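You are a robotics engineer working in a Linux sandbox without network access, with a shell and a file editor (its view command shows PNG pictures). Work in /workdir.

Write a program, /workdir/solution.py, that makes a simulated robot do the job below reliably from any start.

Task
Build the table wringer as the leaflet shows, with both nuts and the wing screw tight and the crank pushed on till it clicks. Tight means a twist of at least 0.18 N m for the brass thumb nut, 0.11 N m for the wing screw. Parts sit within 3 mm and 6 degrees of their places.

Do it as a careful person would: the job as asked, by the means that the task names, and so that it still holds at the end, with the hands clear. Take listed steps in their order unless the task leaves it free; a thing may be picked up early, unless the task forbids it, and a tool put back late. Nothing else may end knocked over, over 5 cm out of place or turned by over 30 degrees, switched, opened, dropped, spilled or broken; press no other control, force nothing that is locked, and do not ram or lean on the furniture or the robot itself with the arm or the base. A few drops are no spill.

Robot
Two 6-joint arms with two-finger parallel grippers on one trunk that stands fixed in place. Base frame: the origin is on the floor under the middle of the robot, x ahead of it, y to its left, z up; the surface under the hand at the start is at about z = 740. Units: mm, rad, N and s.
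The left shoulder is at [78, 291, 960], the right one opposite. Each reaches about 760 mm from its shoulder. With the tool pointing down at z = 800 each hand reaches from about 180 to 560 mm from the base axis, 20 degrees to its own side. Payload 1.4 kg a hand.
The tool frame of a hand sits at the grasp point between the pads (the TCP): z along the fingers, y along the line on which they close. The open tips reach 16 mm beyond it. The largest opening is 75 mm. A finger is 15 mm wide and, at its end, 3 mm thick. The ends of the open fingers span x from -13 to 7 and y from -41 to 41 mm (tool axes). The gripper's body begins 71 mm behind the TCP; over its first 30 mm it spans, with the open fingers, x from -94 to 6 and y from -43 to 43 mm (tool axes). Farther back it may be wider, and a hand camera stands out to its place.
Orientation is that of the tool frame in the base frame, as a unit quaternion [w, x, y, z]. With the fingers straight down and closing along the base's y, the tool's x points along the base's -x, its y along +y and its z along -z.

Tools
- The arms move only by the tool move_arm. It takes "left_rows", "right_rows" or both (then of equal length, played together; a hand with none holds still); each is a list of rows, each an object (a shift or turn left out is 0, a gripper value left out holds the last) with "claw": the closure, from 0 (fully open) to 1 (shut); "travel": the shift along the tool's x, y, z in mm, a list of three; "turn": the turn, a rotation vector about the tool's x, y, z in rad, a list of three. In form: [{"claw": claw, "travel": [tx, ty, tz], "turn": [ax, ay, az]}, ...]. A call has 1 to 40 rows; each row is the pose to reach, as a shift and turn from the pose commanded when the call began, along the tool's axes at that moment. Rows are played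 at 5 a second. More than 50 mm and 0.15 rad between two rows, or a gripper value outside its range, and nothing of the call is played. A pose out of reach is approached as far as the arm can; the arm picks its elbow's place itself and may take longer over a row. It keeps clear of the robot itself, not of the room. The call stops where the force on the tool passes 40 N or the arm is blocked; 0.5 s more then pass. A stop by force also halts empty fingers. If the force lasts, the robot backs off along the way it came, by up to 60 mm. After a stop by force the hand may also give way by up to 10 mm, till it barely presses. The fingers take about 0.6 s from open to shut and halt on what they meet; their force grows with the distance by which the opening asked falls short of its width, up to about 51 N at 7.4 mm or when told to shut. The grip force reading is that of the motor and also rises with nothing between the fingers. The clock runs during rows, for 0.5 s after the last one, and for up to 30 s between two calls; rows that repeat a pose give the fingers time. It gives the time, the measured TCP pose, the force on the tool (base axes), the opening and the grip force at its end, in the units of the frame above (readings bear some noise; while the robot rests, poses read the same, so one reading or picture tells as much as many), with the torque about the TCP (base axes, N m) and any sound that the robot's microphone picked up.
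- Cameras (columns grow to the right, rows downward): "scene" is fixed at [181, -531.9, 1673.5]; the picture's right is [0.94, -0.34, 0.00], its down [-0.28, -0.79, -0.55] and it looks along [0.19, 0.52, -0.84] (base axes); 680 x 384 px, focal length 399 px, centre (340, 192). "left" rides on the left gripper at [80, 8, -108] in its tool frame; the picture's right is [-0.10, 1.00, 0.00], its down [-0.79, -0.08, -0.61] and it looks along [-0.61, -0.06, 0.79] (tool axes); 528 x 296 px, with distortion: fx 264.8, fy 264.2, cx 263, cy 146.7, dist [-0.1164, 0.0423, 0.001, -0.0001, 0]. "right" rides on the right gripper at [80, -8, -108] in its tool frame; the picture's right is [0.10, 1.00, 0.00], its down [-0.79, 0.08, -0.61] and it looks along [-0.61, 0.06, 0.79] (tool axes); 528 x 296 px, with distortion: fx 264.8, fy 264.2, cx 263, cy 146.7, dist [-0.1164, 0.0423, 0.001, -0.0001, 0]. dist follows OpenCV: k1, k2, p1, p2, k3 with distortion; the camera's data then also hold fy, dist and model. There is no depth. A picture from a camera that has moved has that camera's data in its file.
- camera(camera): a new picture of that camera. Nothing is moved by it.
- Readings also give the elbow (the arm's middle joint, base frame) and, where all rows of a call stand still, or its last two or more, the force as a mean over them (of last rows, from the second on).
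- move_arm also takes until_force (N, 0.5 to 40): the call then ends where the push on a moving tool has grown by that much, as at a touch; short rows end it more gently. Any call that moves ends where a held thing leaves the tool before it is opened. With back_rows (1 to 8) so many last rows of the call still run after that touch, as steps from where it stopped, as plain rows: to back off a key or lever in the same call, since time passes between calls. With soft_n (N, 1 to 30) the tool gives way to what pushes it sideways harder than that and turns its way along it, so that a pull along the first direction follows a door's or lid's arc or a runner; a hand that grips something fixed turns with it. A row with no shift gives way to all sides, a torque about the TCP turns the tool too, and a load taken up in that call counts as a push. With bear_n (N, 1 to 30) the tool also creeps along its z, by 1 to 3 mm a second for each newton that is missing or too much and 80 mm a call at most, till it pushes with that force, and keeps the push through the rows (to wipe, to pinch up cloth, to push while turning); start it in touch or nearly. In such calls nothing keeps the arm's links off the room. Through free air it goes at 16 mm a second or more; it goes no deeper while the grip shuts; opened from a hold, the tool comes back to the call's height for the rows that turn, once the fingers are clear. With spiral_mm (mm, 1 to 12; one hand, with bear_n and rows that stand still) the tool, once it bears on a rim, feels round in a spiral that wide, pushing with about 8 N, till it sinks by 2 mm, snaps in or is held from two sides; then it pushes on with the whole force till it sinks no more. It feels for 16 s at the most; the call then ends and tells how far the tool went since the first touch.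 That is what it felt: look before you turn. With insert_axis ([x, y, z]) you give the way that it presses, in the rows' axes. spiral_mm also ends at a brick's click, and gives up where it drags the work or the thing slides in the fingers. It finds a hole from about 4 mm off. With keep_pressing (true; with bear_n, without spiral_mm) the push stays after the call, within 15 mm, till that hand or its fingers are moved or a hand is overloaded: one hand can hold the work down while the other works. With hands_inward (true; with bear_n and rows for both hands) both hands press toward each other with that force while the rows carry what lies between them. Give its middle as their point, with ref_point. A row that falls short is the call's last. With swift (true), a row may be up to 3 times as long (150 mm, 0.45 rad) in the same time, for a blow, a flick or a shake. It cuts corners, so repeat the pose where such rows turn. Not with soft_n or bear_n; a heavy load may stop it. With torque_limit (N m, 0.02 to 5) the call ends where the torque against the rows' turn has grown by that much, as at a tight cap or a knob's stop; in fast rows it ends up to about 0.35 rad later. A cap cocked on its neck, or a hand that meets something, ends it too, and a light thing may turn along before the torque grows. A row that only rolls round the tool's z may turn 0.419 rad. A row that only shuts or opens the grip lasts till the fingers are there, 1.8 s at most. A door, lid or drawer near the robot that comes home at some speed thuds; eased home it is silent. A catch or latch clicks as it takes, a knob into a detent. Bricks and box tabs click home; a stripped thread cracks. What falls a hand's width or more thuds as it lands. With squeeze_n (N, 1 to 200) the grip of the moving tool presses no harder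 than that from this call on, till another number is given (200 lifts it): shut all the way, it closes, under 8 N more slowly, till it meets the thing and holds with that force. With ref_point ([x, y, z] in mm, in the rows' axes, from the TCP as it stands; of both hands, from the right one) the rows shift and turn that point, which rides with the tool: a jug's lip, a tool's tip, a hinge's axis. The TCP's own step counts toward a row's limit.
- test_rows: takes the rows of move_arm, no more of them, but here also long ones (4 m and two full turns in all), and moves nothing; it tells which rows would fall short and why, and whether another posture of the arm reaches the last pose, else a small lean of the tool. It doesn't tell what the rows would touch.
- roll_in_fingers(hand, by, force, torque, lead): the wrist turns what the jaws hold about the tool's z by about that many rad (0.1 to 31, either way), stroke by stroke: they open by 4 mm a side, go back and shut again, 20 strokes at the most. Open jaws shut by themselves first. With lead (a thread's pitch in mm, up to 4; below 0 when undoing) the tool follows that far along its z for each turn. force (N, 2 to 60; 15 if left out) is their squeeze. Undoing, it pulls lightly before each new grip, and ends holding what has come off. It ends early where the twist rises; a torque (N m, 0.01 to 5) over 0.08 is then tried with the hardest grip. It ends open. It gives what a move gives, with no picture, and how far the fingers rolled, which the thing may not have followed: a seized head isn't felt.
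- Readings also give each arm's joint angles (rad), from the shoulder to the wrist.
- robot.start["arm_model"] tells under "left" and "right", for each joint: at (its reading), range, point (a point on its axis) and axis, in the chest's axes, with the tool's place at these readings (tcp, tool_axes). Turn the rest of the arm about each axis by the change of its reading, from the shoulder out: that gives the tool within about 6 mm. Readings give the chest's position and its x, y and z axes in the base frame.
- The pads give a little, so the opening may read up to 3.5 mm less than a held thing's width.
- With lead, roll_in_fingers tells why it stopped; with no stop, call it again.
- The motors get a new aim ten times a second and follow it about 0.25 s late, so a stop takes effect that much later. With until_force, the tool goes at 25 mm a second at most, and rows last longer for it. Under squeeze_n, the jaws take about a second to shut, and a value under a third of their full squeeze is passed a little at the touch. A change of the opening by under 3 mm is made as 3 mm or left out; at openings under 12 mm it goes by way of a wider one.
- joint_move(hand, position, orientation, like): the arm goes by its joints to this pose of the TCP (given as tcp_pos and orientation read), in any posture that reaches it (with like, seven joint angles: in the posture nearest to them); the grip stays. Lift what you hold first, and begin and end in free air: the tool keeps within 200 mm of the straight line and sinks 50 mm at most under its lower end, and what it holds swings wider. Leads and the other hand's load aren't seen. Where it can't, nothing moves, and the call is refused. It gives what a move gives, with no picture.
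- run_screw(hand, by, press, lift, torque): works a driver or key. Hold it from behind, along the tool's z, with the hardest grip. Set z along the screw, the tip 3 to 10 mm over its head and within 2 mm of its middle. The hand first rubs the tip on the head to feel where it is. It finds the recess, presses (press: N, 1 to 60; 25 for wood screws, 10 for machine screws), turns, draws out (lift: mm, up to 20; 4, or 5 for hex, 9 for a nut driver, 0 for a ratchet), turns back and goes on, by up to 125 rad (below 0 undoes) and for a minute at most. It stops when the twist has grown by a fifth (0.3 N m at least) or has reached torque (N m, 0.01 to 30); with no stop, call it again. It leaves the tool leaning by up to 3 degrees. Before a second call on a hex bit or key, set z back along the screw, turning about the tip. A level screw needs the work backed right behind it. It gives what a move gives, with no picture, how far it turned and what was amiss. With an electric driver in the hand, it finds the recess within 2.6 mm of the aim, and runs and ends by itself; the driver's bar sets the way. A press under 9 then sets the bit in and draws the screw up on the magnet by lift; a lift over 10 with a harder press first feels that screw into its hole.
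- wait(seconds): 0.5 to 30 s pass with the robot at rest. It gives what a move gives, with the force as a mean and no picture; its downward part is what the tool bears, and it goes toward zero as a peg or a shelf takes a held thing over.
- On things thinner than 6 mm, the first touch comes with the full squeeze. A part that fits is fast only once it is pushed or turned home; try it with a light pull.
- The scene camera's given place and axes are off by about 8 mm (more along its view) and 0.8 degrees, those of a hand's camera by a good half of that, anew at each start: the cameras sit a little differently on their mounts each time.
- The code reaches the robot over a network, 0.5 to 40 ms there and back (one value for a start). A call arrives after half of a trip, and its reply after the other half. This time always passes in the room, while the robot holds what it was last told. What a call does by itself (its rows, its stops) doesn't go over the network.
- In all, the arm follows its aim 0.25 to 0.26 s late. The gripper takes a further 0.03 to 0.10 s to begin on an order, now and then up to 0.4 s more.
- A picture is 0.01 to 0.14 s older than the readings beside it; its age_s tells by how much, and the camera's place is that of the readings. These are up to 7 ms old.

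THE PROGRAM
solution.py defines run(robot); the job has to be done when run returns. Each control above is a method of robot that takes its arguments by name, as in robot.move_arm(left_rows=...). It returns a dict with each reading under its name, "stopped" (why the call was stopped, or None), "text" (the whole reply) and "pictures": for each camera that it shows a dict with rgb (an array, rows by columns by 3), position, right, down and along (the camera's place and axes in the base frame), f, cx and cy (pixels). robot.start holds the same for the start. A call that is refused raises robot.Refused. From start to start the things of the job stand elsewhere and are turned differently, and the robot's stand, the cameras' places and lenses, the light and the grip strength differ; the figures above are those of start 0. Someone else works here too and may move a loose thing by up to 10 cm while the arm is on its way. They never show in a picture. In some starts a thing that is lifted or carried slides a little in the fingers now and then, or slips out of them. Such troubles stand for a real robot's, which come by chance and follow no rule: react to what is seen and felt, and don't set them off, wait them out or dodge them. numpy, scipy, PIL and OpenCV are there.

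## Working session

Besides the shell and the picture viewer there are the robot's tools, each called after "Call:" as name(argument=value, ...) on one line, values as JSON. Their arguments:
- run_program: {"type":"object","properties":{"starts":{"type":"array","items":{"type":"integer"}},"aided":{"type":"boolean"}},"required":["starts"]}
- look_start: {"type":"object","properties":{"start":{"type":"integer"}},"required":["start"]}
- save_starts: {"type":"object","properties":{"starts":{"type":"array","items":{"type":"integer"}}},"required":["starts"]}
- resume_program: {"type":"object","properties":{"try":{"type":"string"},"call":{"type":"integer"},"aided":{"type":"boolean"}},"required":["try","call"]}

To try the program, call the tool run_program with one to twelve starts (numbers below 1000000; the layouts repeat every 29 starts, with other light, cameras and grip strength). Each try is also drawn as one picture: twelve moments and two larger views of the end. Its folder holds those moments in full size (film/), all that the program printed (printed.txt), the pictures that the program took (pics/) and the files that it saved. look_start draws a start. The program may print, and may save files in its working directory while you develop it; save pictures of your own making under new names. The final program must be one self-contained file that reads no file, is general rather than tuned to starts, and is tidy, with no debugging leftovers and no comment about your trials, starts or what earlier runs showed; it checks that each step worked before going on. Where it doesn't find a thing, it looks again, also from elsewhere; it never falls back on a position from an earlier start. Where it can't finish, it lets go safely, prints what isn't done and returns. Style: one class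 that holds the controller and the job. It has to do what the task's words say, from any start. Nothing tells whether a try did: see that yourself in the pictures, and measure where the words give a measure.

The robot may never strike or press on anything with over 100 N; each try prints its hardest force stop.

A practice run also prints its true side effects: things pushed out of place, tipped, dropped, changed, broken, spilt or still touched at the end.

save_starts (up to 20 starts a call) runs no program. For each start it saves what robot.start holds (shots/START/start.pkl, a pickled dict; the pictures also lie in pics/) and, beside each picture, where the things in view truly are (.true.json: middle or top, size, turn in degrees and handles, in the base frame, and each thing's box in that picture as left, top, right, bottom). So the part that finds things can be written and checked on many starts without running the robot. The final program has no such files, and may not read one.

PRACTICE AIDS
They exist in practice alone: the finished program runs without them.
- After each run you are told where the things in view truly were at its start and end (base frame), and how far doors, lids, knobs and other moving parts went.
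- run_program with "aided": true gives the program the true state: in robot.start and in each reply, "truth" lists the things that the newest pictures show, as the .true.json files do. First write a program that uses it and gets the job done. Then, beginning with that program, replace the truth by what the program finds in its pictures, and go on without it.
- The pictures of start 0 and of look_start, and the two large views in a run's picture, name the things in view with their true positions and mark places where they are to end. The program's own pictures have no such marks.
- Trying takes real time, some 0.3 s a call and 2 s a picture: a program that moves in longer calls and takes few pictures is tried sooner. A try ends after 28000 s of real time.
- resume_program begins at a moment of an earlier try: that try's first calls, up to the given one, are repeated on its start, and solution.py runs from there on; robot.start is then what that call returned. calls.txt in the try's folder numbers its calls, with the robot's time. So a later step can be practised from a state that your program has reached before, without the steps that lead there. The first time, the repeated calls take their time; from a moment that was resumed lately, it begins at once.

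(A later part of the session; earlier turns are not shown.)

```bash
cd /workdir && cat src/j_plan.py src/k_survey.py src/l_hands.py
```

```text
    # -- choosing grips, and ways to bring a part from one place to another ---------------------

    @staticmethod
    def resting(thing, pose, cost=0.0):
        """A place from which a thing is lifted, or on which it is set down."""
        poses = pose @ ALIKE.get(thing.kind, HALF_TURNS)
        return Record(pose=pose, poses=poses, ends=poses, cost=cost, costs=np.zeros(len(poses)),
                      way=np.outer((0, 15, 35, 55), (0, 0, 1)), slack=10, allowed=True, rated=None)

    def seating(self, spot):
        """The place of a part in the frame."""
        pose, axis = self.frame.pose @ spot.pose, self.frame.pose[:3, :3] @ spot.axis
        turns = {"screw": ANY_TURN, "crank": spin("x", np.arange(24) * 15 * DEG)}.get(
            spot.kind, ALIKE.get(spot.kind, HALF_TURNS))
        k, drop = grid(range(len(turns)), spot.drops)
        ends = pose @ turns[k]
        way = np.outer(np.linspace(0, spot.free, int(spot.free / 18) + 2), axis)
        allowed = abs(GRIPS["screw"].tilts) <= 50 if spot.kind == "screw" else True
        return Record(pose=pose, poses=shift(np.outer(drop, axis)) @ ends, ends=ends, cost=0.0,
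                      costs=drop / 30, way=way, slack=6, allowed=allowed, rated=None)

    @staticmethod
    def backed(tools, mm):
        """Tool poses drawn back upward, as far as that is square to the fingers' closing."""
        across = tools[..., :3, 1]
        return shift(mm * unit((0, 0, 1) - across * across[..., 2:])) @ tools

    def rate(self, thing, place, exact=True):
        """Finds what each grip costs at a place, for each hand, and in which of its poses."""
        grip, kept = GRIPS[thing.kind], (thing.pose, thing.hand)
        thing.pose, thing.hand = place.pose, None
        drop = norm(place.poses[:, :3, 3] - place.ends[:, :3, 3])[:, None]
        share = np.maximum(1 - drop / np.maximum(norm(place.way), 1e-6), 0)
        tools = (shift(share[..., None] * place.way) @ place.poses[:, None])[:, None] @ grip.poses[:, None]
        costs = []
        for hand in HANDS:
            ends = np.stack([tools[:, :, 0], tools[:, :, -1], self.backed(tools[:, :, 0], 35)])
            margin = self.reach(hand, ends).min(0)
            cost = np.where((margin > 0.04) & place.allowed, place.costs[:, None] + grip.costs / 2
                            + 2 * np.maximum(1 - margin / 0.2, 0) ** 2, np.inf)
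            if exact:
                self.add_clearance(hand, thing, tools, cost, grip.width + place.slack)
            else:
                low = apply(tools[:, :, 0], hand_balls(hand, round(grip.width))[::3, :3])[..., 2].min(-1)
                cost[low < TABLE + 2] = np.inf
            costs.append(cost)
        thing.pose, thing.hand = kept
        place.rated, place.best, place.exact = np.min(costs, 1), np.argmin(costs, 1), exact
        return place

    def add_clearance(self, hand, thing, tools, cost, opening):
        """Adds a cost for lack of room, wherever that may decide between the poses of a grip."""
        done = np.zeros(cost.shape, bool)
        while True:
            best = cost.argmin(0), np.arange(cost.shape[1])
            todo = ~done[best] & np.isfinite(cost[best])
            if not todo.any():
                return
            pick = best[0][todo], best[1][todo]
            paths = np.concatenate([tools[pick], *(self.backed(tools[pick][:, :1], mm)
                                                   for mm in (15, 35))], 1)
            gap = self.clearance(hand, paths[:, 0], opening, [thing], alone=True)
            gap[self.clearance(hand, paths[:, 0], opening, alone=True) < 1] = 0
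            clear = gap > 1.5
            if clear.any():
                rest = self.clearance(hand, paths[clear, 1:].reshape(-1, 4, 4), opening, [thing], alone=True)
                gap[clear] = np.minimum(gap[clear], rest.reshape(clear.sum(), -1).min(1))
            cost[pick] += np.where(gap > 1.5, 3 * np.maximum(1 - gap / 7, 0) ** 2, np.inf)
            done[pick] = True

    def free_spots(self, thing, keep_clear=(), room=22):
        """Poses on the table where a thing has room, with the room that it has there."""
        folds = FOLDS.get(thing.kind, 2)
        turns = np.arange(0, 2 * np.pi / folds - 0.01, 30 * DEG) if folds else [0]
        x, y, yaw = grid(np.arange(190, 640, 30), np.arange(-600, 601, 30), turns)
        lying = LYING.get(thing.kind, np.eye(4))
        poses = flat(x, y, yaw) @ shift(-apply(lying, thing.model.middle) * (1, 1, 0)) @ lying
        skin = apply(poses, thing.model.points[::len(thing.model.points) // 40 + 1])
        skin[..., 2] = TABLE + 8
        gap = np.minimum(self.gaps(skin, [thing]), 10 - apply_planes(self.table, skin)).min(1)
        for frames, zone in keep_clear:
            for frame in frames:
                gap = np.minimum(gap, outside(apply(inv(frame), skin), zone).min(1) - 5)
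        return poses[gap > room], gap[gap > room]

    def stopovers(self, thing, goal):
        """Places on which a thing may be set down to be gripped anew."""
        poses, gap = self.free_spots(thing)
        xy = apply(poses, thing.model.middle)[:, :2]
        spans = np.array([norm(xy - shoulder(hand)[:2]) for hand in HANDS])
        places, taken = [], np.zeros(len(poses), bool)
        for wish in (spans.max(0), abs(spans[0] - 330), abs(spans[1] - 330)) * 3:
            k = np.argmin(np.where(taken, np.inf, wish - 2 * np.minimum(gap, 45)))
            here = (norm(xy - xy[k]) < 1) & ~taken
            places += [self.resting(thing, pose, 0.5) for pose in poses[here]]
            taken |= norm(xy - xy[k]) < 50
        return places

    def plan(self, thing, goal):
        """The legs (hand, grip, from, to) that bring a thing to a place at the least cost."""
        places = [self.rate(thing, self.resting(thing, thing.pose)), self.rate(thing, goal)]
        if not np.isfinite(goal.rated).any() or not np.isfinite(places[0].rated).any():
            raise Setback(f"no grip on the {thing.kind} is within reach")
        if (places[0].rated + goal.rated).min() > 4:
            places += [self.rate(thing, place, False) for place in self.stopovers(thing, goal)]
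        while True:
            rated = np.array([place.rated.ravel() + place.cost for place in places])
            legs = rated[:, None] + rated + 2
            before = dijkstra(legs.min(-1), indices=0, return_predecessors=True)[1]
            if before[1] < 0:
                raise Setback(f"no grips lead the {thing.kind} to its place")
            chain = [1]
            while chain[0]:
                chain.insert(0, before[chain[0]])
            if all(places[k].exact for k in chain):
                break
            for k in chain:
                if not places[k].exact:
                    self.rate(thing, places[k])
        found = []
        for a, b in zip(chain, chain[1:]):
            side, k = np.unravel_index(legs[a, b].argmin(), goal.rated.shape)
            found.append(Record(hand=HANDS[side], grip=GRIPS[thing.kind].poses[k], cost=legs[a, b].min(),
                                start=places[a], first=places[a].best[side, k],
                                end=places[b], last=places[b].best[side, k]))
        return found

    # -- looking round --------------------------------------------------------------------------

    def learn_cameras(self):
        """Finds how each camera sits on its hand, from pictures of the fingers."""
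        rows = {}
        for hand in HANDS:
            goal = pointing(hand, *VIEWS[0])
            steps = untwist(inv(self.order[hand]) @ between(self.order[hand], goal, 12))
            rows[hand + "_rows"] = [{"travel": v[:3].tolist(), "turn": v[3:].tolist()} for v in steps]
            self.order[hand] = goal
        self.call("move_arm", **rows)
        shots = {hand: [] for hand in HANDS}
        for opening in (50, 25, 5):
            rows = [{"claw": 1 - opening / OPEN}] * 2
            self.call("move_arm", left_rows=rows, right_rows=rows)
            for hand in HANDS:
                pic = picture(self.robot.camera(camera=hand)["pictures"][hand])
                shots[hand].append((pic, self.width(hand), inv(self.reading(hand)) @ pic.given))
                self.opening[hand] = opening
        for hand in HANDS:
            given = np.array([shot[2] for shot in shots[hand]])
            self.given[hand] = given[0] @ twist(np.median(untwist(inv(given[0]) @ given), 0))
            self.mount[hand] = fit_mount(hand, [shot[:2] for shot in shots[hand]])[0]
            self.lens[hand] = shots[hand][0][0]

    def survey(self):
        """Finds the frame and all the other things."""
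        pics = []
        for hand in HANDS:
            for view in VIEWS:
                self.go(hand, pointing(hand, *view))
                pics.append(self.look(hand))
            self.go(hand, PARKED[hand])
        self.find_frame(pics)
        self.collect(pics)
        x, y = grid(np.arange(170, 730, 20), np.arange(-720, 721, 20))
        cells = np.stack([x, y, TABLE + 8 + 0 * x], 1)
        weights = np.exp(-((y - self.frame.pose[1, 3] + 100) / 520) ** 4)
        weights *= self.gaps(cells[None])[0] > 8
        self.comb(cells, weights, pics, 14)
        self.table = np.array([self.table_edge(pics, side * DEG) for side in (90, 180, 270)])

    def table_edge(self, pics, side):
        """The first straight step in colour beyond the things on one side, as a plane."""
        corners = np.concatenate([apply(t.pose, t.model.corners) for t in self.things])
        turns = spin("z", side + np.arange(-4, 5) * DEG)
        local = apply(inv(turns), corners[corners[:, 0] < 650])
        out = local[..., 0].max(1)[:, None] + np.arange(-16, 320, 4)
        lengthwise = np.linspace(local[4, :, 1].min(), local[4, :, 1].max(), 16)
        points = np.stack(np.broadcast_arrays(out[..., None], lengthwise, TABLE), -1)
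        steps = []
        for pic in pics:
            seen = apply(inv(self.eye(pic)) @ turns[:, None], points)
            tone = np.log(sample(pic.rgb, project(pic, seen)) + 8)
            tone[~in_view(pic, seen)] = np.nan
            steps.append(tone[:, 4:] - tone[:, :-4])
        steps = np.ma.masked_invalid(np.concatenate(steps, 2))
        size = np.ma.median(abs(steps).max(-1), 2).filled(0) * (steps.count(2)[..., 0] > 8)
        first = np.argmax(size.max(0) > 0.22)
        size = (size * (size > 0.22))[:, first:first + 14]
        k, far = np.unravel_index(size.argmax(), size.shape)
        return np.r_[turns[k, :2, 0], 12 - out[k, first + far + 2]]

    def find_frame(self, pics):
        model, found = SHAPES["frame"], []
        for pic in pics:
            for pose in self.guesses(pic, self.free_pixels(pic), "frame", []):
                fit = fit_edges(pic, model, inv(self.eye(pic)) @ pose,
                                np.diag([225] * 3 + [0.0025, 0.0025, 0.01]), reaches=(8, 5, 3, 2.5))
                found.append(((fit.share - 0.7) * fit.count, pose, pic))
        found = sorted((f for f in found if f[0] > 0), key=lambda f: -f[0])
        if not found:
            raise Setback("the frame is not to be seen")
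        self.frame = self.add_thing("frame", found[0][1], (25, 0.12))
        left = list({id(pic): pic for pic in [f[2] for f in found] + pics}.values())
        for rounds in range(2):
            left = [pic for pic in left if not self.locate(pic, self.frame, 0.65).good]
            self.face(self.frame, pics)

    def face(self, thing, pics):
        """Turns a thing end for end if the pictures agree better with that."""
        poses = thing.pose @ HALF_TURNS
        votes = np.zeros(2)
        for pic, k in product(pics, (0, 1)):
            fit = fit_edges(pic, thing.model, inv(self.eye(pic)) @ poses[k],
                            np.diag([1] * 3 + [1e-4] * 3), self.occluders(pic, thing), reaches=(2.5,))
            votes[k] += (fit.share - 0.6) * fit.count
        thing.pose = poses[votes.argmax()]

    def missing(self, group):
        counts = {kind: count - sum(t.kind == kind and not t.lost for t in self.things)
                  for kind, count in group.items()}
        return {kind: count for kind, count in counts.items() if count > 0}

    def collect(self, pics):
        """Takes in those of the missing things that these pictures show."""
        for thorough, group in product((False, True) if len(pics) > 1 else (True,), GROUPS):
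            wanted = self.missing(group)
            for kind, pose in self.find(wanted, pics, thorough) if wanted else ():
                thing = next((t for t in self.things if t.kind == kind and t.lost), None)
                thing = thing or self.add_thing(kind, pose)
                thing.pose, thing.lost = pose, False
                self.doubt(thing, 6, 0.08)
                for pic in pics:
                    self.locate(pic, thing, 0.7)
                if kind == "wooden roller":
                    self.face(thing, pics)
        rollers = [t for t in self.things if "roller" in t.kind]
        if len(rollers) == 2 and not self.all_of("cradle"):
            x, y, _ = (rollers[0].pose[:3, 3] + rollers[1].pose[:3, 3]) / 2
            self.add_thing("cradle", flat(x, y, yaw_of(rollers[0].pose)), (4, 0.02))

    def all_of(self, kind):
        return [thing for thing in self.things if thing.kind == kind]

    def sight(self, hand, eyes, points, exact=True):
        """How closely cameras at these poses see each of some points; 0 where it is hidden."""
        lens = self.lens[hand]
        lens.hidden = hand_mask(lens, self.mount[hand], self.opening[hand])
        seen = apply(inv(eyes), points)
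        inner = (abs(project(lens, seen) - lens.centre) < lens.centre - 22).all(-1)
        near = np.minimum(260 / norm(seen), 1.3) ** 2 * (in_view(lens, seen) & inner)
        for eye, row in zip(eyes, near) if exact else ():
            for thing in self.things:
                if not (thing.hand or thing.lost) and thing.model.radius > 60 and row.any():
                    back, shown = inv(thing.pose), np.flatnonzero(row)
                    start = apply(back, eye[:3, 3])
                    rays = apply(back, points[shown]) - start
                    row[shown] *= (1 - cast(thing.model, start, rays)[0]) * norm(rays) < 3
        return near

    def viewpoint(self, points, weights, hands=HANDS):
        """The hand and the pose from which some points are seen best."""
        best, count = (0, None, None), 500
        for hand in hands:
            targets = points[self.random.choice(len(points), count, p=weights / weights.sum())]
            yaw, tilt, lean, away = self.random.uniform((-2, -0.3, -0.4, 190), (2, 0.9, 0.4, 380),
                                                        (count, 4)).T
            heading = np.arctan2(*(targets - shoulder(hand))[:, 1::-1].T)
            turns = (spin("z", heading) @ spin("y", -tilt) @ spin("x", lean) @ spin("z", yaw) @ DOWN)
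            line = self.mount[hand][:3, 3] + np.outer(away, (-0.42, 0, 0.91))
            tools = shift(targets) @ turns @ shift(-line)
            tools = tools[self.reach(hand, tools) > 0.12]
            effort = 1 + norm(tools[:, :3, 3] - self.tool(hand)[:3, 3]) / 1500
            merit = self.sight(hand, tools @ self.mount[hand], points, False) @ weights / effort
            order = np.argsort(-merit)[:60]
            if len(order):
                order = order[self.clearance(hand, tools[order], self.opening[hand], alone=True) > 25][:16]
            for k in order:
                merit = self.sight(hand, tools[[k]] @ self.mount[hand], points)[0] @ weights / effort[k]
                best = max(best, (merit, hand, tools[k]), key=lambda b: b[0])
        return best[1:]

    def comb(self, cells, weights, pics, tries):
        """Takes more pictures of the likely cells till nothing is missing."""
        def discount(pic):
            weights[:] *= np.exp(-2.5 * self.sight(pic.hand, self.eye(pic)[None], cells)[0])

        for pic in pics:
            discount(pic)
        for _ in range(tries):
            if not any(map(self.missing, GROUPS)):
                return
            hand, tool = self.viewpoint(cells, weights)
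            if hand:
                self.travel(hand, tool, 5)
                pics = pics[-16:] + [self.look(hand)]
                self.anchor(pics[-1])
                self.collect(pics[-1:])
                discount(pics[-1])
        lacking = [kind for group in GROUPS for kind in self.missing(group)]
        if lacking:
            raise Setback("not found: " + ", ".join(lacking))

    def anchor(self, pic):
        """Corrects the arm's errors by the frame, if the picture shows it."""
        return self.locate(pic, self.frame, 0.6)

    # -- picking up and putting down ------------------------------------------------------------

    def approach(self, hand, target, tolerance=1.2, tries=3, step=4.0):
        """Goes slowly to a pose, and makes up for what the readings say is missing."""
        if not self.move(hand, target, step, hold=1):
            raise Setback(f"the {hand} hand was stopped: {self.reply['stopped']}")
        for _ in range(tries):
            miss = target[:3, 3] - self.tool(hand)[:3, 3]
            if norm(miss) < tolerance:
                break
            self.play(hand, [shift(0.6 * miss * min(1, 4 / norm(miss))) @ self.order[hand]], hold=1)

    def pick(self, thing, leg):
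        hand, width = leg.hand, GRIPS[thing.kind].width
        turn = inv(leg.start.pose) @ leg.start.poses[leg.first]

        def target():
            return thing.pose @ turn @ leg.grip

        openings = np.minimum(width + np.array([24, 17, 10]), OPEN)
        room = [self.clearance(hand, np.array([target(), self.backed(target(), 20)]), w, [thing]).min()
                for w in openings]
        opening = openings[np.argmax(np.minimum(room, 5))]
        self.travel(hand, self.backed(target(), 40), opening)
        self.settle(hand)
        pic = self.look(hand)
        if not self.locate(pic, thing, 0.65).good:
            raise Setback(f"the {thing.kind} is not where it was")
        self.move(hand, self.backed(target(), 16), 12, hold=0)
        self.approach(hand, target(), 1.8, 2)
        self.set_fingers(hand, 0)
        if not width - 4.5 < self.width(hand) < width + 2.5:
            self.set_fingers(hand, opening)
            self.move(hand, self.backed(target(), 40), 10)
            raise Setback(f"the grip on the {thing.kind} missed")
        held = inv(self.tool(hand)) @ thing.pose @ turn
        slip = untwist(held @ leg.grip) * (1, 0, 1, 0, 1, 0)
        thing.held = thing.gripped = twist(slip) @ inv(leg.grip)
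        thing.hand, self.load[hand] = hand, thing
        self.move(hand, shift(leg.start.way[1:]) @ target(), [8] + [20] * (len(leg.start.way) - 2))
        self.check_load(hand, self.look(hand))

    def check_load(self, hand, pic):
        """Finds how the thing sits in the fingers."""
        thing, back = self.load[hand], inv(self.mount[hand])
        J = untwist(inv(thing.gripped) @ twist(1e-4 * np.eye(6)) @ thing.gripped).T / 1e-4
        spread = J @ np.diag(np.array([1.5, 0.3, 1.2, 0.012, 0.04, 0.012]) ** 2) @ J.T
        fit = fit_edges(pic, thing.model, back @ thing.gripped, spread, start=back @ thing.held,
                        reaches=(5, 3, 2.5))
        if fit.share > 0.6:
            thing.held = self.mount[hand] @ fit.T
        return fit

    def let_go(self, hand, pose, slack, doubt=(2.0, 0.03)):
        """Opens the fingers and draws back; the thing is then expected at a pose."""
        thing = self.load[hand]
        self.set_fingers(hand, self.width(hand) + slack + 2)
        thing.pose, thing.hand, self.load[hand] = pose, None, None
        self.doubt(thing, *doubt)
        tool = self.truly(hand, self.order[hand])
        self.move(hand, [self.backed(tool, 14), self.backed(tool, 38)], [6, 15], hold=1)

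    def set_down(self, thing, leg):
        hand, place = leg.hand, leg.end
        target = place.poses[leg.last] @ inv(thing.held)
        self.travel(hand, shift(place.way[-1]) @ target)
        self.settle(hand)
        self.check_load(hand, self.look(hand))
        target = place.poses[leg.last] @ inv(thing.held)
        self.move(hand, shift(0, 0, 12) @ target, 12, hold=0)
        self.move(hand, shift(0, 0, -1) @ target, 4, hold=1)
        self.let_go(hand, place.pose, 10, (3, 0.05))
        self.locate(self.look(hand), thing)

    def seat_target(self, thing, leg, spot):
        """A function that gives the tool's pose for any distance of the part from its seat."""
        turn = inv(leg.end.pose) @ leg.end.ends[leg.last]
        return lambda mm: self.frame.pose @ shift(mm * spot.axis) @ spot.pose @ turn @ inv(thing.held)

    def line_up(self, thing, leg, spot):
        """Holds a part just short of where it may catch, by what the camera shows of both."""
        hand, target, mm = leg.hand, self.seat_target(thing, leg, spot), spot.touches[0] + 4
        for _ in range(2):
            self.settle(hand)
            pic = self.look(hand)
            self.check_load(hand, pic)
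            self.anchor(pic)
            gap = self.gap_to(hand, target(mm), spot)
            if gap > 16:
                self.move(hand, [target(mm + gap), target(mm + 10)], 12, hold=0)
            self.approach(hand, target(mm), 0.9)
            if gap < 20:
                break
        return target

    def gap_to(self, hand, tool, spot):
        """How far the tool is short of a pose, along the way into a seat."""
        return (self.tool(hand) - tool)[:3, 3] @ self.frame.pose[:3, :3] @ spot.axis
```

```bash
cd /workdir && cat src/m_walk.py src/n_job.py; cat mk.sh dev/hooks.py dev/off.py dev/ideal.py dev/fmap3.py dev/s7.py
```

```text
    # -- bringing the frame within reach --------------------------------------------------------

    def workable(self, pose):
        """Whether every part could be put in, with the frame at this pose."""
        kept = self.things, self.frame
        self.frame = thing_at("frame", pose)
        self.things = [self.frame] + [thing for thing in self.things if thing.kind in FIXTURES]
        try:
            for spot in (spot for step in STEPS for spot in step):
                part = thing_at(spot.kind, pose @ spot.pose)
                self.things.append(part)
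                if self.rate(part, self.seating(spot)).rated.min() > 4.5:
                    return False
                if spot.kind in THREADS and not self.turning(part, spot):
                    return False
            return True
        finally:
            self.things, self.frame = kept

    def gaps_round_frame(self, poses, zone):
        """How far each of the things lies outside a zone of the frame at each of some poses."""
        gaps = []
        for thing in self.things:
            points = apply(thing.pose, thing.model.points)
            points = points[points[:, 2] < TABLE + 60]
            if thing is self.frame or thing.lost or not len(points):
                gaps.append(np.full(poses.shape[:-2], FAR))
            else:
                points = points[np.unique((points[:, :2] / 15).round(), True, axis=0)[1]]
                gaps.append(outside(apply(inv(poses), points), zone).min(-1))
        return np.stack(gaps, -1)

    @staticmethod
    def cheek_tools(poses, end, grips):
        """Tool poses that hold one end of the frame, for each of its poses and each grip."""
        return (poses @ spin("z", (end < 0) * np.pi))[..., None, :, :] @ grips.poses

    def walks(self, banned):
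        """Series of swings that end at a station, the cheapest first."""
        fixed = np.array([t.kind in FIXTURES or "roller" in t.kind for t in self.things])
        least = np.minimum(self.gaps_round_frame(self.frame.pose, FOOTPRINT) - 4, 16)
        ends, angles = grid(SIGNS, np.r_[-50:0:5, 5:51:5] * DEG)
        motions = swinging(ends[:, None], angles[:, None], np.linspace(0, 1, 5))
        moves = [k for k in range(len(ends)) if (ends[k], angles[k]) not in banned]
        poses, paths = self.frame.pose[None], np.zeros((1, 0), int)
        touched, found = np.zeros((1, len(fixed)), bool), []
        while len(poses) and paths.shape[1] + 3 < min([walk.cost for walk in found] + [12]):
            node, move = grid(range(len(poses)), range(len(ends)) if paths.size else moves)
            new = poses[node] @ motions[move, -1]
            miss = norm(apply(new, CHEEKS)[:, None] - apply(STATIONS, CHEEKS)).sum(-1).min(1)
            best = np.argsort(miss / 120 + touched[node].sum(1))
            cells = np.c_[new[:, :2, 3] / (8 + 12 * (miss[:, None] > 100)), yaw_of(new) / 0.08]
            best = best[np.sort(np.unique(cells[best].round(), True, axis=0)[1])][:600]
            sweeps = poses[node[best], None] @ motions[move[best]]
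            hit = self.gaps_round_frame(sweeps[:, 1:], FOOTPRINT).min(1) < least
            good = ~hit[:, fixed].any(1) & (
                apply_planes(self.table, apply(sweeps, CHEEKS)).max((1, 2)) < -25)
            tools = [self.cheek_tools(sweeps[good, ::2], ends[move[best[good]], None], grips)
                     for grips in CHEEK_GRIPS]
            tools = shift(0, 0, HEAVE) @ np.concatenate(tools, 2)
            good[good] = np.max([inverse(hand, tools)[1].min(1) for hand in HANDS], (0, 2)) > 0.2
            best = best[good]
            poses, paths = new[best], np.c_[paths[node[best]], move[best]]
            touched = touched[node[best]] | hit[good]
            there = np.flatnonzero(miss[best] < 40)
            for k, hit in zip(there, self.gaps_round_frame(poses[there], WORK_ZONE) <= 0):
                if not hit[fixed].any():
                    found.append(Record(
                        swings=list(zip(ends[paths[k]], angles[paths[k]])), pose=poses[k],
                        in_way=[self.things[i] for i in np.flatnonzero(touched[k] | hit)],
                        cost=paths.shape[1] + (touched[k] | hit).sum() + miss[best[k]] / 15))
        return sorted(found, key=lambda walk: walk.cost)

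    def swing_grip(self, end, angle):
        """The hand, the grip and its width that suit a swing best; None if there is none."""
        poses, choices = self.frame.pose @ swinging(end, angle, np.linspace(0, 1, 5)), []
        for hand, grips in product(HANDS, CHEEK_GRIPS):
            tools = self.cheek_tools(poses, end, grips)
            ends = np.stack([self.backed(tools[0], 75), self.backed(tools[-1], 75)])
            margin = self.reach(hand, np.r_[shift(0, 0, HEAVE) @ tools, ends]).min(0)
            for k in np.flatnonzero(margin > 0.1):
                opening = min(grips.width + 24, OPEN)
                way = np.array([self.backed(tools[0, k], mm) for mm in (0, 20, 45, 75)])
                gap = min(self.clearance(hand, way, opening, alone=True).min(),
                          self.clearance(hand, tools[:, k], opening, [self.frame], alone=True).min())
                if gap > 4:
                    choices.append((min(margin[k], 0.35) - abs(grips.tilts[k]) / 250 + min(gap, 10) / 50,
                                    hand, inv(poses[0]) @ tools[0, k], grips.width))
        return max(choices, key=lambda choice: choice[0])[1:] if choices else None

    def swing(self, end, angle, hand, grip, width):
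        """Lifts one end of the frame a little and swings it round the other."""
        opening = min(width + 24, OPEN)
        self.travel(hand, self.backed(self.frame.pose @ grip, 75), opening)
        self.settle(hand)
        if not self.anchor(self.look(hand)).good:
            self.refind_frame()
            return
        tool = self.frame.pose @ grip
        self.move(hand, self.backed(tool, 16), 12, hold=0)
        self.approach(hand, tool, 2.5, 1)
        self.set_fingers(hand, 0)
        held = inv(self.tool(hand)) @ self.frame.pose
        if width - 4 < self.width(hand) < width + 6:
            way = self.frame.pose @ swinging(end, angle, np.linspace(0, 1, 9)) @ grip
            if self.move(hand, shift(0, 0, HEAVE) @ tool, 6, hold=1):
                self.move(hand, shift(0, 0, HEAVE) @ way, 12)
            lifted = self.truly(hand, self.order[hand])
            self.move(hand, shift(0, 0, tool[2, 3] - lifted[2, 3]) @ lifted, 5)
        self.play(hand, self.line(self.order[hand], [self.reading(hand)], 6))
        pose = self.tool(hand) @ held
        self.frame.pose = flat(*pose[:2, 3], yaw_of(pose))
        self.doubt(self.frame, 7, 0.06)
        self.set_fingers(hand, opening)
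        self.settle(hand)
        self.move(hand, self.backed(self.truly(hand, self.order[hand]), np.array([[15], [75]])), [6, 14])
        if not self.anchor(self.look(hand)).good:
            self.refind_frame()

    def refind_frame(self):
        """Looks at the frame from elsewhere."""
        points = apply(self.frame.pose, self.frame.model.points[::10])
        for attempt in range(4):
            self.doubt(self.frame, 10 + 5 * attempt, 0.08)
            hand, tool = self.viewpoint(points, np.ones(len(points)))
            if hand:
                self.travel(hand, tool, 5)
                if self.anchor(self.look(hand)).good:
                    return
        raise Setback("the frame is not where it should be")

    def clear_away(self, thing, walk):
        """Puts a thing where the frame will not come, and where it can be fetched later."""
        sweep, pose = [], self.frame.pose
        for end, angle in walk.swings:
            sweep += list(pose @ swinging(end, angle, np.linspace(0, 1, 5)))
            pose = sweep[-1]
        poses, gap = self.free_spots(thing, [(np.array(sweep + [pose]), FOOTPRINT), (pose[None], WORK_ZONE)])
        xy = apply(poses, thing.model.middle)[:, :2]
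        spans = np.min([abs(norm(xy - shoulder(hand)[:2]) - 330) for hand in HANDS], 0)
        wish = spans + 0.25 * norm(xy - thing.pose[:2, 3]) - 3 * np.minimum(gap, 40)
        start, places = self.rate(thing, self.resting(thing, thing.pose)), []
        for k in np.argsort(wish)[:40]:
            place, kept = self.resting(thing, poses[k]), self.frame.pose
            self.frame.pose = pose
            later = self.rate(thing, place).rated.min()
            self.frame.pose = kept
            places.append((min((self.rate(thing, place).rated + start.rated).min(), 6) + later, place))
            if places[-1][0] < 1.5:
                break
        if not places:
            raise Setback(f"there is no room for the {thing.kind}")
        place = min(places, key=lambda p: p[0])[1]
        self.set_down(thing, self.bring(thing, place))

    def place_frame(self):
        """Walks the frame, like a cupboard, to where both arms can work on it."""
        banned = []
        for _ in range(30):
            gaps = self.gaps_round_frame(self.frame.pose, WORK_ZONE)
            near = [thing for thing, gap in zip(self.things, gaps) if gap <= 0 and thing.kind in GRIPS]
            if self.workable(self.frame.pose):
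                walk = Record(swings=[], in_way=near)
            else:
                walk = next((w for w in self.walks(banned)[:12] if self.workable(w.pose)), None)
            if walk is None:
                raise Setback("no way is found to bring the frame within reach")
            for thing in walk.in_way:
                self.persist(self.clear_away, thing, walk)
            if not walk.swings:
                return
            grip = self.swing_grip(*walk.swings[0])
            banned = [] if grip else banned + walk.swings[:1]
            if grip:
                self.swing(*walk.swings[0], *grip)
        raise Setback("the frame does not come within reach")

    # -- putting parts in -----------------------------------------------------------------------

    def bring(self, thing, goal):
        """Picks a thing up with a grip that suits its goal, if need be by way of other places."""
        for _ in range(5):
            leg = self.plan(thing, goal)[0]
            self.pick(thing, leg)
            if leg.end is goal:
                return leg
            self.set_down(thing, leg)
        raise Setback(f"the {thing.kind} does not get nearer to its place")

    def lower(self, hand, target, spot, mm, step):
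        """Brings a part down to so far from its seat; tells whether it got there."""
        self.move(hand, target(mm), step, hold=1)
        return self.gap_to(hand, target(mm), spot) < 4.5

    def wiggle(self, hand, target, spot, mm):
        """Presses a part lightly on what stops it, and moves it round in a spiral."""
        stop = self.gap_to(hand, target(0), spot)
        t = np.linspace(0, 1, 30)
        across = np.c_[np.cos(6 * np.pi * t), np.sin(6 * np.pi * t)] * (2 + 4 * t[:, None])
        shifts = across @ np.roll(np.diag(spot.axis * 0 + 1), -1 - spot.axis.argmax(), 0)[:2]
        self.move(hand, shift(shifts @ self.frame.pose[:3, :3].T) @ target(max(stop - 5, mm - 1)), 10, hold=0)
        return self.lower(hand, target, spot, mm, 3)

    def insert(self, thing, leg, spot):
        """Leads a part past each point at which it may catch, and lets go of it."""
        hand, drop = leg.hand, norm((leg.end.poses - leg.end.ends)[leg.last][:3, 3])
        end = drop if drop else spot.rest - 1.5
        levels = [max(touch - 9, end) for touch in spot.touches if touch > end]
        self.travel(hand, self.seat_target(thing, leg, spot)(spot.free))
        for attempt in range(4):
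            target = self.line_up(thing, leg, spot)
            for mm in levels + [end]:
                if self.gap_to(hand, target(mm), spot) > 16:
                    self.move(hand, target(mm + 11), 8, hold=0)
                if not (self.lower(hand, target, spot, mm, 3) or self.wiggle(hand, target, spot, mm)):
                    break
            else:
                return self.let_go(hand, self.frame.pose @ shift(spot.rest * spot.axis) @ spot.pose
                                   @ inv(leg.end.pose) @ leg.end.ends[leg.last], leg.end.slack)
            self.move(hand, target(spot.touches[0] + 6), 6)
        self.move(hand, target(spot.free), 10)
        raise Setback(f"the {thing.kind} does not go in")

    def turning(self, thing, spot):
        """The hand, the grip and the arc of angles with which a nut or screw is best turned."""
        thread, choices = THREADS[thing.kind], []
        angles = np.arange(144) * 5 * DEG
        for hand, tilt in product(HANDS, (0, 10, 20, 30)):
            grip = grips([(0, 0, thread.height)], (0,), (tilt,), 0, thread.depth).poses[0]
            tools = self.frame.pose @ spot.pose @ spin("z", angles[:72]) @ grip
            good = self.reach(hand, np.stack([tools, shift(0, 0, spot.rest) @ tools])).min(0) > 0.07
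            if good.any():
                good[good] = self.clearance(hand, tools[good], thread.opening, [thing], alone=True) > 4
                runs = np.flatnonzero(np.r_[True, ~np.tile(good, 2), True]) - 1
                k = np.diff(runs).argmax()
                low, high = angles[runs[k] + 1], angles[runs[k + 1] - 1]
                arc = min(high - low, np.pi)
                arc -= (arc + 1e-6) % thread.sector - 1e-6
                choices.append(Record(hand=hand, grip=grip, arc=arc, low=(low + high - arc) / 2,
                                      merit=arc / DEG - tilt, spare=(high - low - arc) / 2))
        best = max(choices, key=lambda choice: choice.merit, default=None)
        return best if best and best.arc > 85 * DEG else None

    def persist(self, action, *arguments):
        return action(*arguments)
#!/bin/bash
# mk.sh script.py [checkpoint]
cd /workdir; cat src/[a-y]*.py > solution.py; echo >> solution.py; cat dev/hooks.py >> solution.py
if [ -n "$2" ]; then echo "CK='$(ls /workdir/runs/$2*)'" >> solution.py; else echo "CK=None" >> solution.py; fi
cat $1 >> solution.py; python3 -m py_compile solution.py && grep -n "^CK=" solution.py
# development hooks, appended to the concatenated source
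import pickle as _pk, time as _t, os as _os, traceback as _tb, glob as _glob
np.set_printoptions(suppress=True,precision=1,linewidth=200)
class _Count:
    def __init__(s,r,n): s._r=r; s.n=n; s.Refused=r.Refused; s.start=r.start; s.truth=None
    def __getattr__(s,k):
        f=getattr(s._r,k)
        def g(**a):
            s.n+=1; r=f(**a); s.truth=r.get('truth') or s.truth; return r
        return g
class _P(_pk.Pickler):
    def persistent_id(s,o):
        if isinstance(o,Record):
            for k,m in SHAPES.items():
                if o is m: return k
            for i,st in enumerate(STEPS):
                for j,m in enumerate(st):
                    if o is m: return (i,j)
class _U(_pk.Unpickler):
    def persistent_load(s,k): return SHAPES[k] if isinstance(k,str) else STEPS[k[0]][k[1]]
def LOG(*a):
    with open('log.txt','a') as f: print(*a,file=f)
def dd(T): v=untwist(T); return f'{v[:3]} {v[3:]/DEG}'
class Dev(Wringer):
    def __init__(s,robot,ck=None):
        s.npic=0; s.last=None
        if ck:
            s.__dict__.update(_U(open(ck,'rb')).load()); s.robot=_Count(robot,s.n); s.npic=0
        else: super().__init__(_Count(robot,0))
        s.t0=_t.process_time()
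    def log(s,*a): LOG(f"{s.robot.n} {s.reply['time']:.0f}s",*a)
    def ck(s,name):
        s.n=s.robot.n; d={k:v for k,v in s.__dict__.items() if k not in('robot','last')}; d['reply']={k:v for k,v in s.reply.items() if k not in('pictures',)}
        _P(open(f'ck{s.n:04d}_{name}.pkl','wb')).dump(d); s.log('CK',name,f'cpu {_t.process_time()-s.t0:.0f}')
    def call(s,c,**a):
        r=super().call(c,**a); t=r['text']
        if r['stopped'] or c!='move_arm' or 'reach' in t or 'hear' in t or 'sound' in t.lower(): s.log('  >',c,r['stopped'],'|',' '.join(l for l in t.split('\n') if not l.startswith(('left_','right_','chest','time:')))[:420])
        return r
    def flush(s):
        pic=s.last
        if pic is None: return
        s.last=None; im=cv2.resize((255*(pic.rgb/255.)**.8).astype('u1'),None,fx=2,fy=2,interpolation=cv2.INTER_CUBIC)
        for f in pic.fits:
            if f.count:
                for u,ok in zip(f.uv,f.edges.found): cv2.circle(im,tuple((((u+.5)*2-.5)*16).astype(int)),12,(0,255,255) if ok else (255,0,255),-1,cv2.LINE_AA,4)
        cv2.putText(im,f'{pic.n} {pic.hand}',(4,20),0,.6,(255,0,255),2); _os.makedirs('ov',exist_ok=True); cv2.imwrite(f'ov/{pic.n:04d}.jpg',im[...,::-1],[1,90])
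        _P(open(f'ov/{pic.n:04d}.pkl','wb')).dump(dict(pic={**{k:v for k,v in vars(pic).items() if k not in('odds','fits','rgb')},'rgb':pic.rgb.astype('u1')},state=pic.state))
    def snap(s): 
        import copy
        return dict(things=[copy.copy(t) for t in s.things],errors=copy.deepcopy(s.errors),cov=s.cov.astype('f4'),mount=s.mount,seen_at=dict(s.seen_at),truth=s.robot.truth)
    def look(s,h):
        s.flush(); p=super().look(h); p.fits=[]; p.n=s.robot.n; p.state=s.snap(); s.last=p; return p
    def note(s,pic,f):
        if f.count: f.uv=project(pic,apply(f.T,f.edges.points)); pic.fits.append(f)
    def measure(s,pic,th,*a,**k):
        T0=inv(s.eye(pic))@th.pose; f=super().measure(pic,th,*a,**k); s.note(pic,f)
        if s.table is not None: s.log(f'  meas {pic.n} {th.kind} share {f.share:.2f} n {f.count:.0f} sur {f.surprise:.0f} {"" if f.good else "BAD"}',dd(inv(T0)@f.T))
        return f
    def check_load(s,h,pic,*a,**k):
        th=s.load[h]; g=th.gripped; f=super().check_load(h,pic,*a,**k); s.note(pic,f); s.log(f'  load {pic.n} {th.kind} share {f.share:.2f} n {f.count:.0f} w {s.width(h)}',dd(th.held@inv(g))); return f
    def plan(s,th,goal,*a,**k):
        t=_t.process_time(); L=super().plan(th,goal,*a,**k); g=GRIPS[th.kind]
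        for l in L:
            k=norm((g.poses-l.grip).reshape(-1,16)).argmin(); s.log(f'PLAN {th.kind} {l.hand} cost {l.cost:.1f} tilt {g.tilts[k]} lean {g.leans[k]} at',apply(l.grip,[0,0,9]),l.start.pose[:3,3],'->',l.end.poses[l.last][:3,3],f'cpu {_t.process_time()-t:.1f}')
        return L
    def approach(s,h,T,*a,**k):
        n=s.robot.n; r=super().approach(h,T,*a,**k); s.log(f'  appr calls {s.robot.n-n} miss',(s.tool(h)-T)[:3,3],'F',s.reply[h+'_force']); return r
    def route(s,h,g,*a,**k):
        t=_t.process_time(); r=super().route(h,g,*a,**k); t=_t.process_time()-t
        if t>1 or r is None: s.log(f'  route cpu {t:.1f} rows',None if r is None else len(r))
        return r
    def swing(s,e,a,h,g,w):
        want=s.frame.pose@swinging(e,a,1.); s.log('SWING',e,round(a/DEG),h,w,dd(g)); super().swing(e,a,h,g,w); s.log('  frame',s.frame.pose[:2,3],round(yaw_of(s.frame.pose)/DEG),'miss',dd(inv(want)@s.frame.pose)); s.ck('swing')
    def walks(s,b):
        W=super().walks(b); s.log('walks',len(W),*[(round(float(w.cost),1),[(int(e),round(a/DEG)) for e,a in w.swings],[t.kind for t in w.in_way],w.pose[:2,3].round(),round(yaw_of(w.pose)/DEG)) for w in W[:1]]); return W
    def move(s,h,*a,**k):
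        r=super().move(h,*a,**k)
        if getattr(s,'verb',0): s.log('    mv',dd(inv(s.order[h])@s.reading(h)),'dz',round((s.reading(h)-s.order[h])[2,3],1),'F',s.reply[h+'_force'],s.reply[h+'_torque'],s.width(h))
        return r
    def dump(s):
        for t in s.things: s.log('   ',t.kind,apply(t.pose,t.model.middle),round(yaw_of(t.pose)/DEG),'lost' if t.lost else '')
def run(robot):
    s=Dev(robot,CK)
    try: script(s)
    except Exception: LOG(_tb.format_exc()); print(_tb.format_exc()[-600:]); s.ck('crash')
    s.flush()
"""offline helpers"""
import sys,pickle,glob,time,json; sys.path.insert(0,'/workdir/dev')
exec(''.join(open(f).read() for f in sorted(glob.glob('/workdir/src/[a-y]*.py'))))
from sheet import sheet
np.set_printoptions(suppress=True,precision=2,linewidth=200)
def qpose(r,h):
    w,x,y,z=r[h+'_orientation']; T=shift(r[h+'_tcp_pos']); T[:3,:3]=Rotation.from_quat([x,y,z,w]).as_matrix(); return T
def blank():
    return Wringer(Record(start={k:v for h in HANDS for k,v in ((h+'_tcp_pos',PARKED[h][:3,3]),(h+'_orientation',np.roll(Rotation.from_matrix(PARKED[h][:3,:3]).as_quat(),1)),(h+'_width',75))}))
def offline(L,fing=None):
    s=blank()
    P=[]
    for h in HANDS:
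        S=[p for p in L if p['cam']==h]
        m=np.array([inv(qpose(p['read'],h))@picture(p).given for p in S]); s.given[h]=m[0]@twist(np.median(untwist(inv(m[0])@m),0))
        s.mount[h],q=fit_mount(h,[(picture(p),p['read'][h+'_width']) for p in S[:8]])
    for p in L:
        if p['cam']=='scene': P.append(None); continue
        h=p['cam']; pic=picture(p); pic.hand=h; pic.q=inverse(h,pic.given@inv(s.given[h]))[0]; pic.hidden=hand_mask(pic,s.mount[h],p['read'][h+'_width']); pic.tag=p['tag']; pic.raw=p; P.append(pic)
    return s,P
def draw(pic,items,s=3,box=None,gam=.7,mask=False):
    im=(255*(pic.rgb/255.)**gam).astype('u1')
    if mask: im[cv2.morphologyEx(pic.hidden.astype('u1'),cv2.MORPH_GRADIENT,np.ones((2,2)))>0]=(0,255,0)
    im=cv2.resize(im,None,fx=s,fy=s,interpolation=cv2.INTER_CUBIC)
    for i,(M,T) in enumerate(items):
        E=visible_edges(pic,M,T,[o for j,o in enumerate(items) if j!=i])
        for u in E.pixels: cv2.circle(im,tuple((((u+.5)*s-.5)*16).astype(int)),int(5*s),(255,0,255) if i%2==0 else (0,255,255),-1,cv2.LINE_AA,4)
    if box is not None: im=im[int(max(box[1],0)*s):int(box[3]*s),int(max(box[0],0)*s):int(box[2]*s)]
    return im
def crop(pic,M,T,size=330,others=()):
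    u=project(pic,apply(T,M.corners)); a=np.clip(u.min(0)-8,0,[510,280]); b=np.clip(u.max(0)+8,a+10,[528,296]); im=draw(pic,[(M,T),*others],4,(*a,*b)); s=size/max(im.shape[:2]); return cv2.resize(im,None,fx=s,fy=s,interpolation=cv2.INTER_AREA)
exec(open('/workdir/dev/hooks.py').read().split('class Dev')[0].replace('precision=1','precision=2'))
def loadck(pat):
    s=Wringer.__new__(Wringer); s.__dict__.update(_U(open(glob.glob('/workdir/runs/'+pat+'*')[0],'rb')).load()); return s
def loadpic(run,n):
    d=_U(open(f'/workdir/runs/{run}/ov/{n:04d}.pkl','rb')).load(); p=Record(**d['pic']); p.rgb=p.rgb.astype('f4'); p.odds=None; return p,d['state']
def allpics(run): return [loadpic(run,int(f[-8:-4]))[0] for f in sorted(glob.glob(f'/workdir/runs/{run}/ov/*.pkl'))]
"""the job's planning on an ideal robot"""
from off import *
class Ideal(Wringer):
    T=0;N=0;V=True
    def say(s,*a):
        if s.V: print(f'{s.T:.0f}s cpu{time.process_time():.0f}',*a,flush=True)
    def reading(s,h): return s.order[h]
    def width(s,h): return s.w[h]
    def play(s,h,orders,opening=None,hold=2,**o):
        orders=list(orders); v=untwist(inv(np.array([s.order[h]]+orders[:-1]))@np.array(orders))
        if not o.get('swift'): assert norm(v[:,:3]).max()<50 and norm(v[:,3:]).max()<.15,v
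        m=inverse(h,np.array(orders))[1].min()
        if m<0: s.say('OUT OF REACH',m,sys._getframe(2).f_code.co_name)
        s.order[h]=orders[-1]; s.T+=.2*(len(orders)+hold)+.5; s.N+=1
        if opening is not None: s.opening[h]=opening; s.w[h]=max(opening,s.expect_w); s.T+=.5
        return True
    def look(s,h): return Record(hand=h)
    def locate(s,*a,**k): return Record(good=True,share=1,count=99)
    def check_load(s,*a,**k): return Record(good=True,share=1,count=99)
    def pick(s,th,leg):
        s.expect_w=GRIPS[th.kind].width; s.picks+=1; return super().pick(th,leg)
    def swing(s,e,a,h,g,w):
        s.expect_w=w; s.say('swing',e,round(a/DEG),h,w); s.swings+=1; super().swing(e,a,h,g,w); s.say('  frame',s.frame.pose[:2,3].round(),round(yaw_of(s.frame.pose)/DEG))
    def plan(s,th,goal):
        L=super().plan(th,goal); g=GRIPS[th.kind]; o=''
        for l in L:
            k=norm((g.poses-l.grip).reshape(-1,16)).argmin(); o+=f' [{l.hand} {l.cost:.1f} t{g.tilts[k]} l{g.leans[k]} -> {l.end.poses[l.last][:3,3].round()}]'
        s.say('plan',th.kind,th.pose[:2,3].round(),o); return L
    def walks(s,b):
        t=time.time(); W=super().walks(b); s.say('walks',len(W),f'{time.time()-t:.1f}s',*[(round(w.cost,1),[(int(e),round(a/DEG)) for e,a in w.swings],[t.kind for t in w.in_way],w.pose[:2,3].round(),round(yaw_of(w.pose)/DEG)) for w in W[:1]]); return W
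def ideal(pat):
    s=loadck(pat); s.__class__=Ideal; s.w=dict(s.opening); s.expect_w=0; s.picks=s.swings=0; s.reply={'stopped':None}; return s
if __name__=='__main__':
    s=ideal(sys.argv[1]); s.place_frame(); s.say('done',s.picks,s.swings)
from off import *
import multiprocessing as mp
s0=blank()
def arcs(P,depth):
    out=[]
    for h in HANDS:
        b=[]
        for tilt in (0,10,20,30):
            T=shift(P)@spin('z',np.arange(72)*5*DEG)@spin('y',-tilt*DEG)@DOWN@shift(0,0,-depth)
            ok=np.tile(s0.reach(h,T)>.07,2); r=best=0
            for o in ok: r=r+1 if o else 0; best=max(best,r)
            b.append(min(max(best-1,0)*5,360))
        out.append(b)
    return np.array(out)
def job(a):
    x,y,yaw=a; s=blank(); s.frame=s.add_thing('frame',flat(x,y,yaw*DEG)); F=s.frame.pose; out={}
    for i,step in enumerate(STEPS):
        for j,spot in enumerate(step):
            th=s.add_thing(spot.kind,F@spot.pose)
            if spot.kind in('bearing','block','board','guide','crank','screw'):
                r=s.rate(th,s.seating(spot)).rated; out[spot.kind+str(j)]=r.min(1)
                if spot.kind=='screw': out['screw45']=r[:,abs(GRIPS['screw'].tilts)>40].min(1)
                if spot.kind=='bearing' and not np.isfinite(r).any(): return a,out
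    for j,st in enumerate(STUDS): out[f'arc{j}']=arcs(apply(F,(*st,224)),7)
    out['arcS']=arcs(apply(F,(0,0,232)),9)
    return a,out
if __name__=='__main__':
    A=list(product((320,350,380,410,440),range(-240,281,40),[y+k for k in(0,180) for y in range(-75,76,15)]))
    pickle.dump(mp.Pool(2).map(job,A,4),open('../tmp/fmap3.pkl','wb'))
def script(s):
    s.verb=1; s.place_frame(); s.verb=0; s.ck('placed')
```

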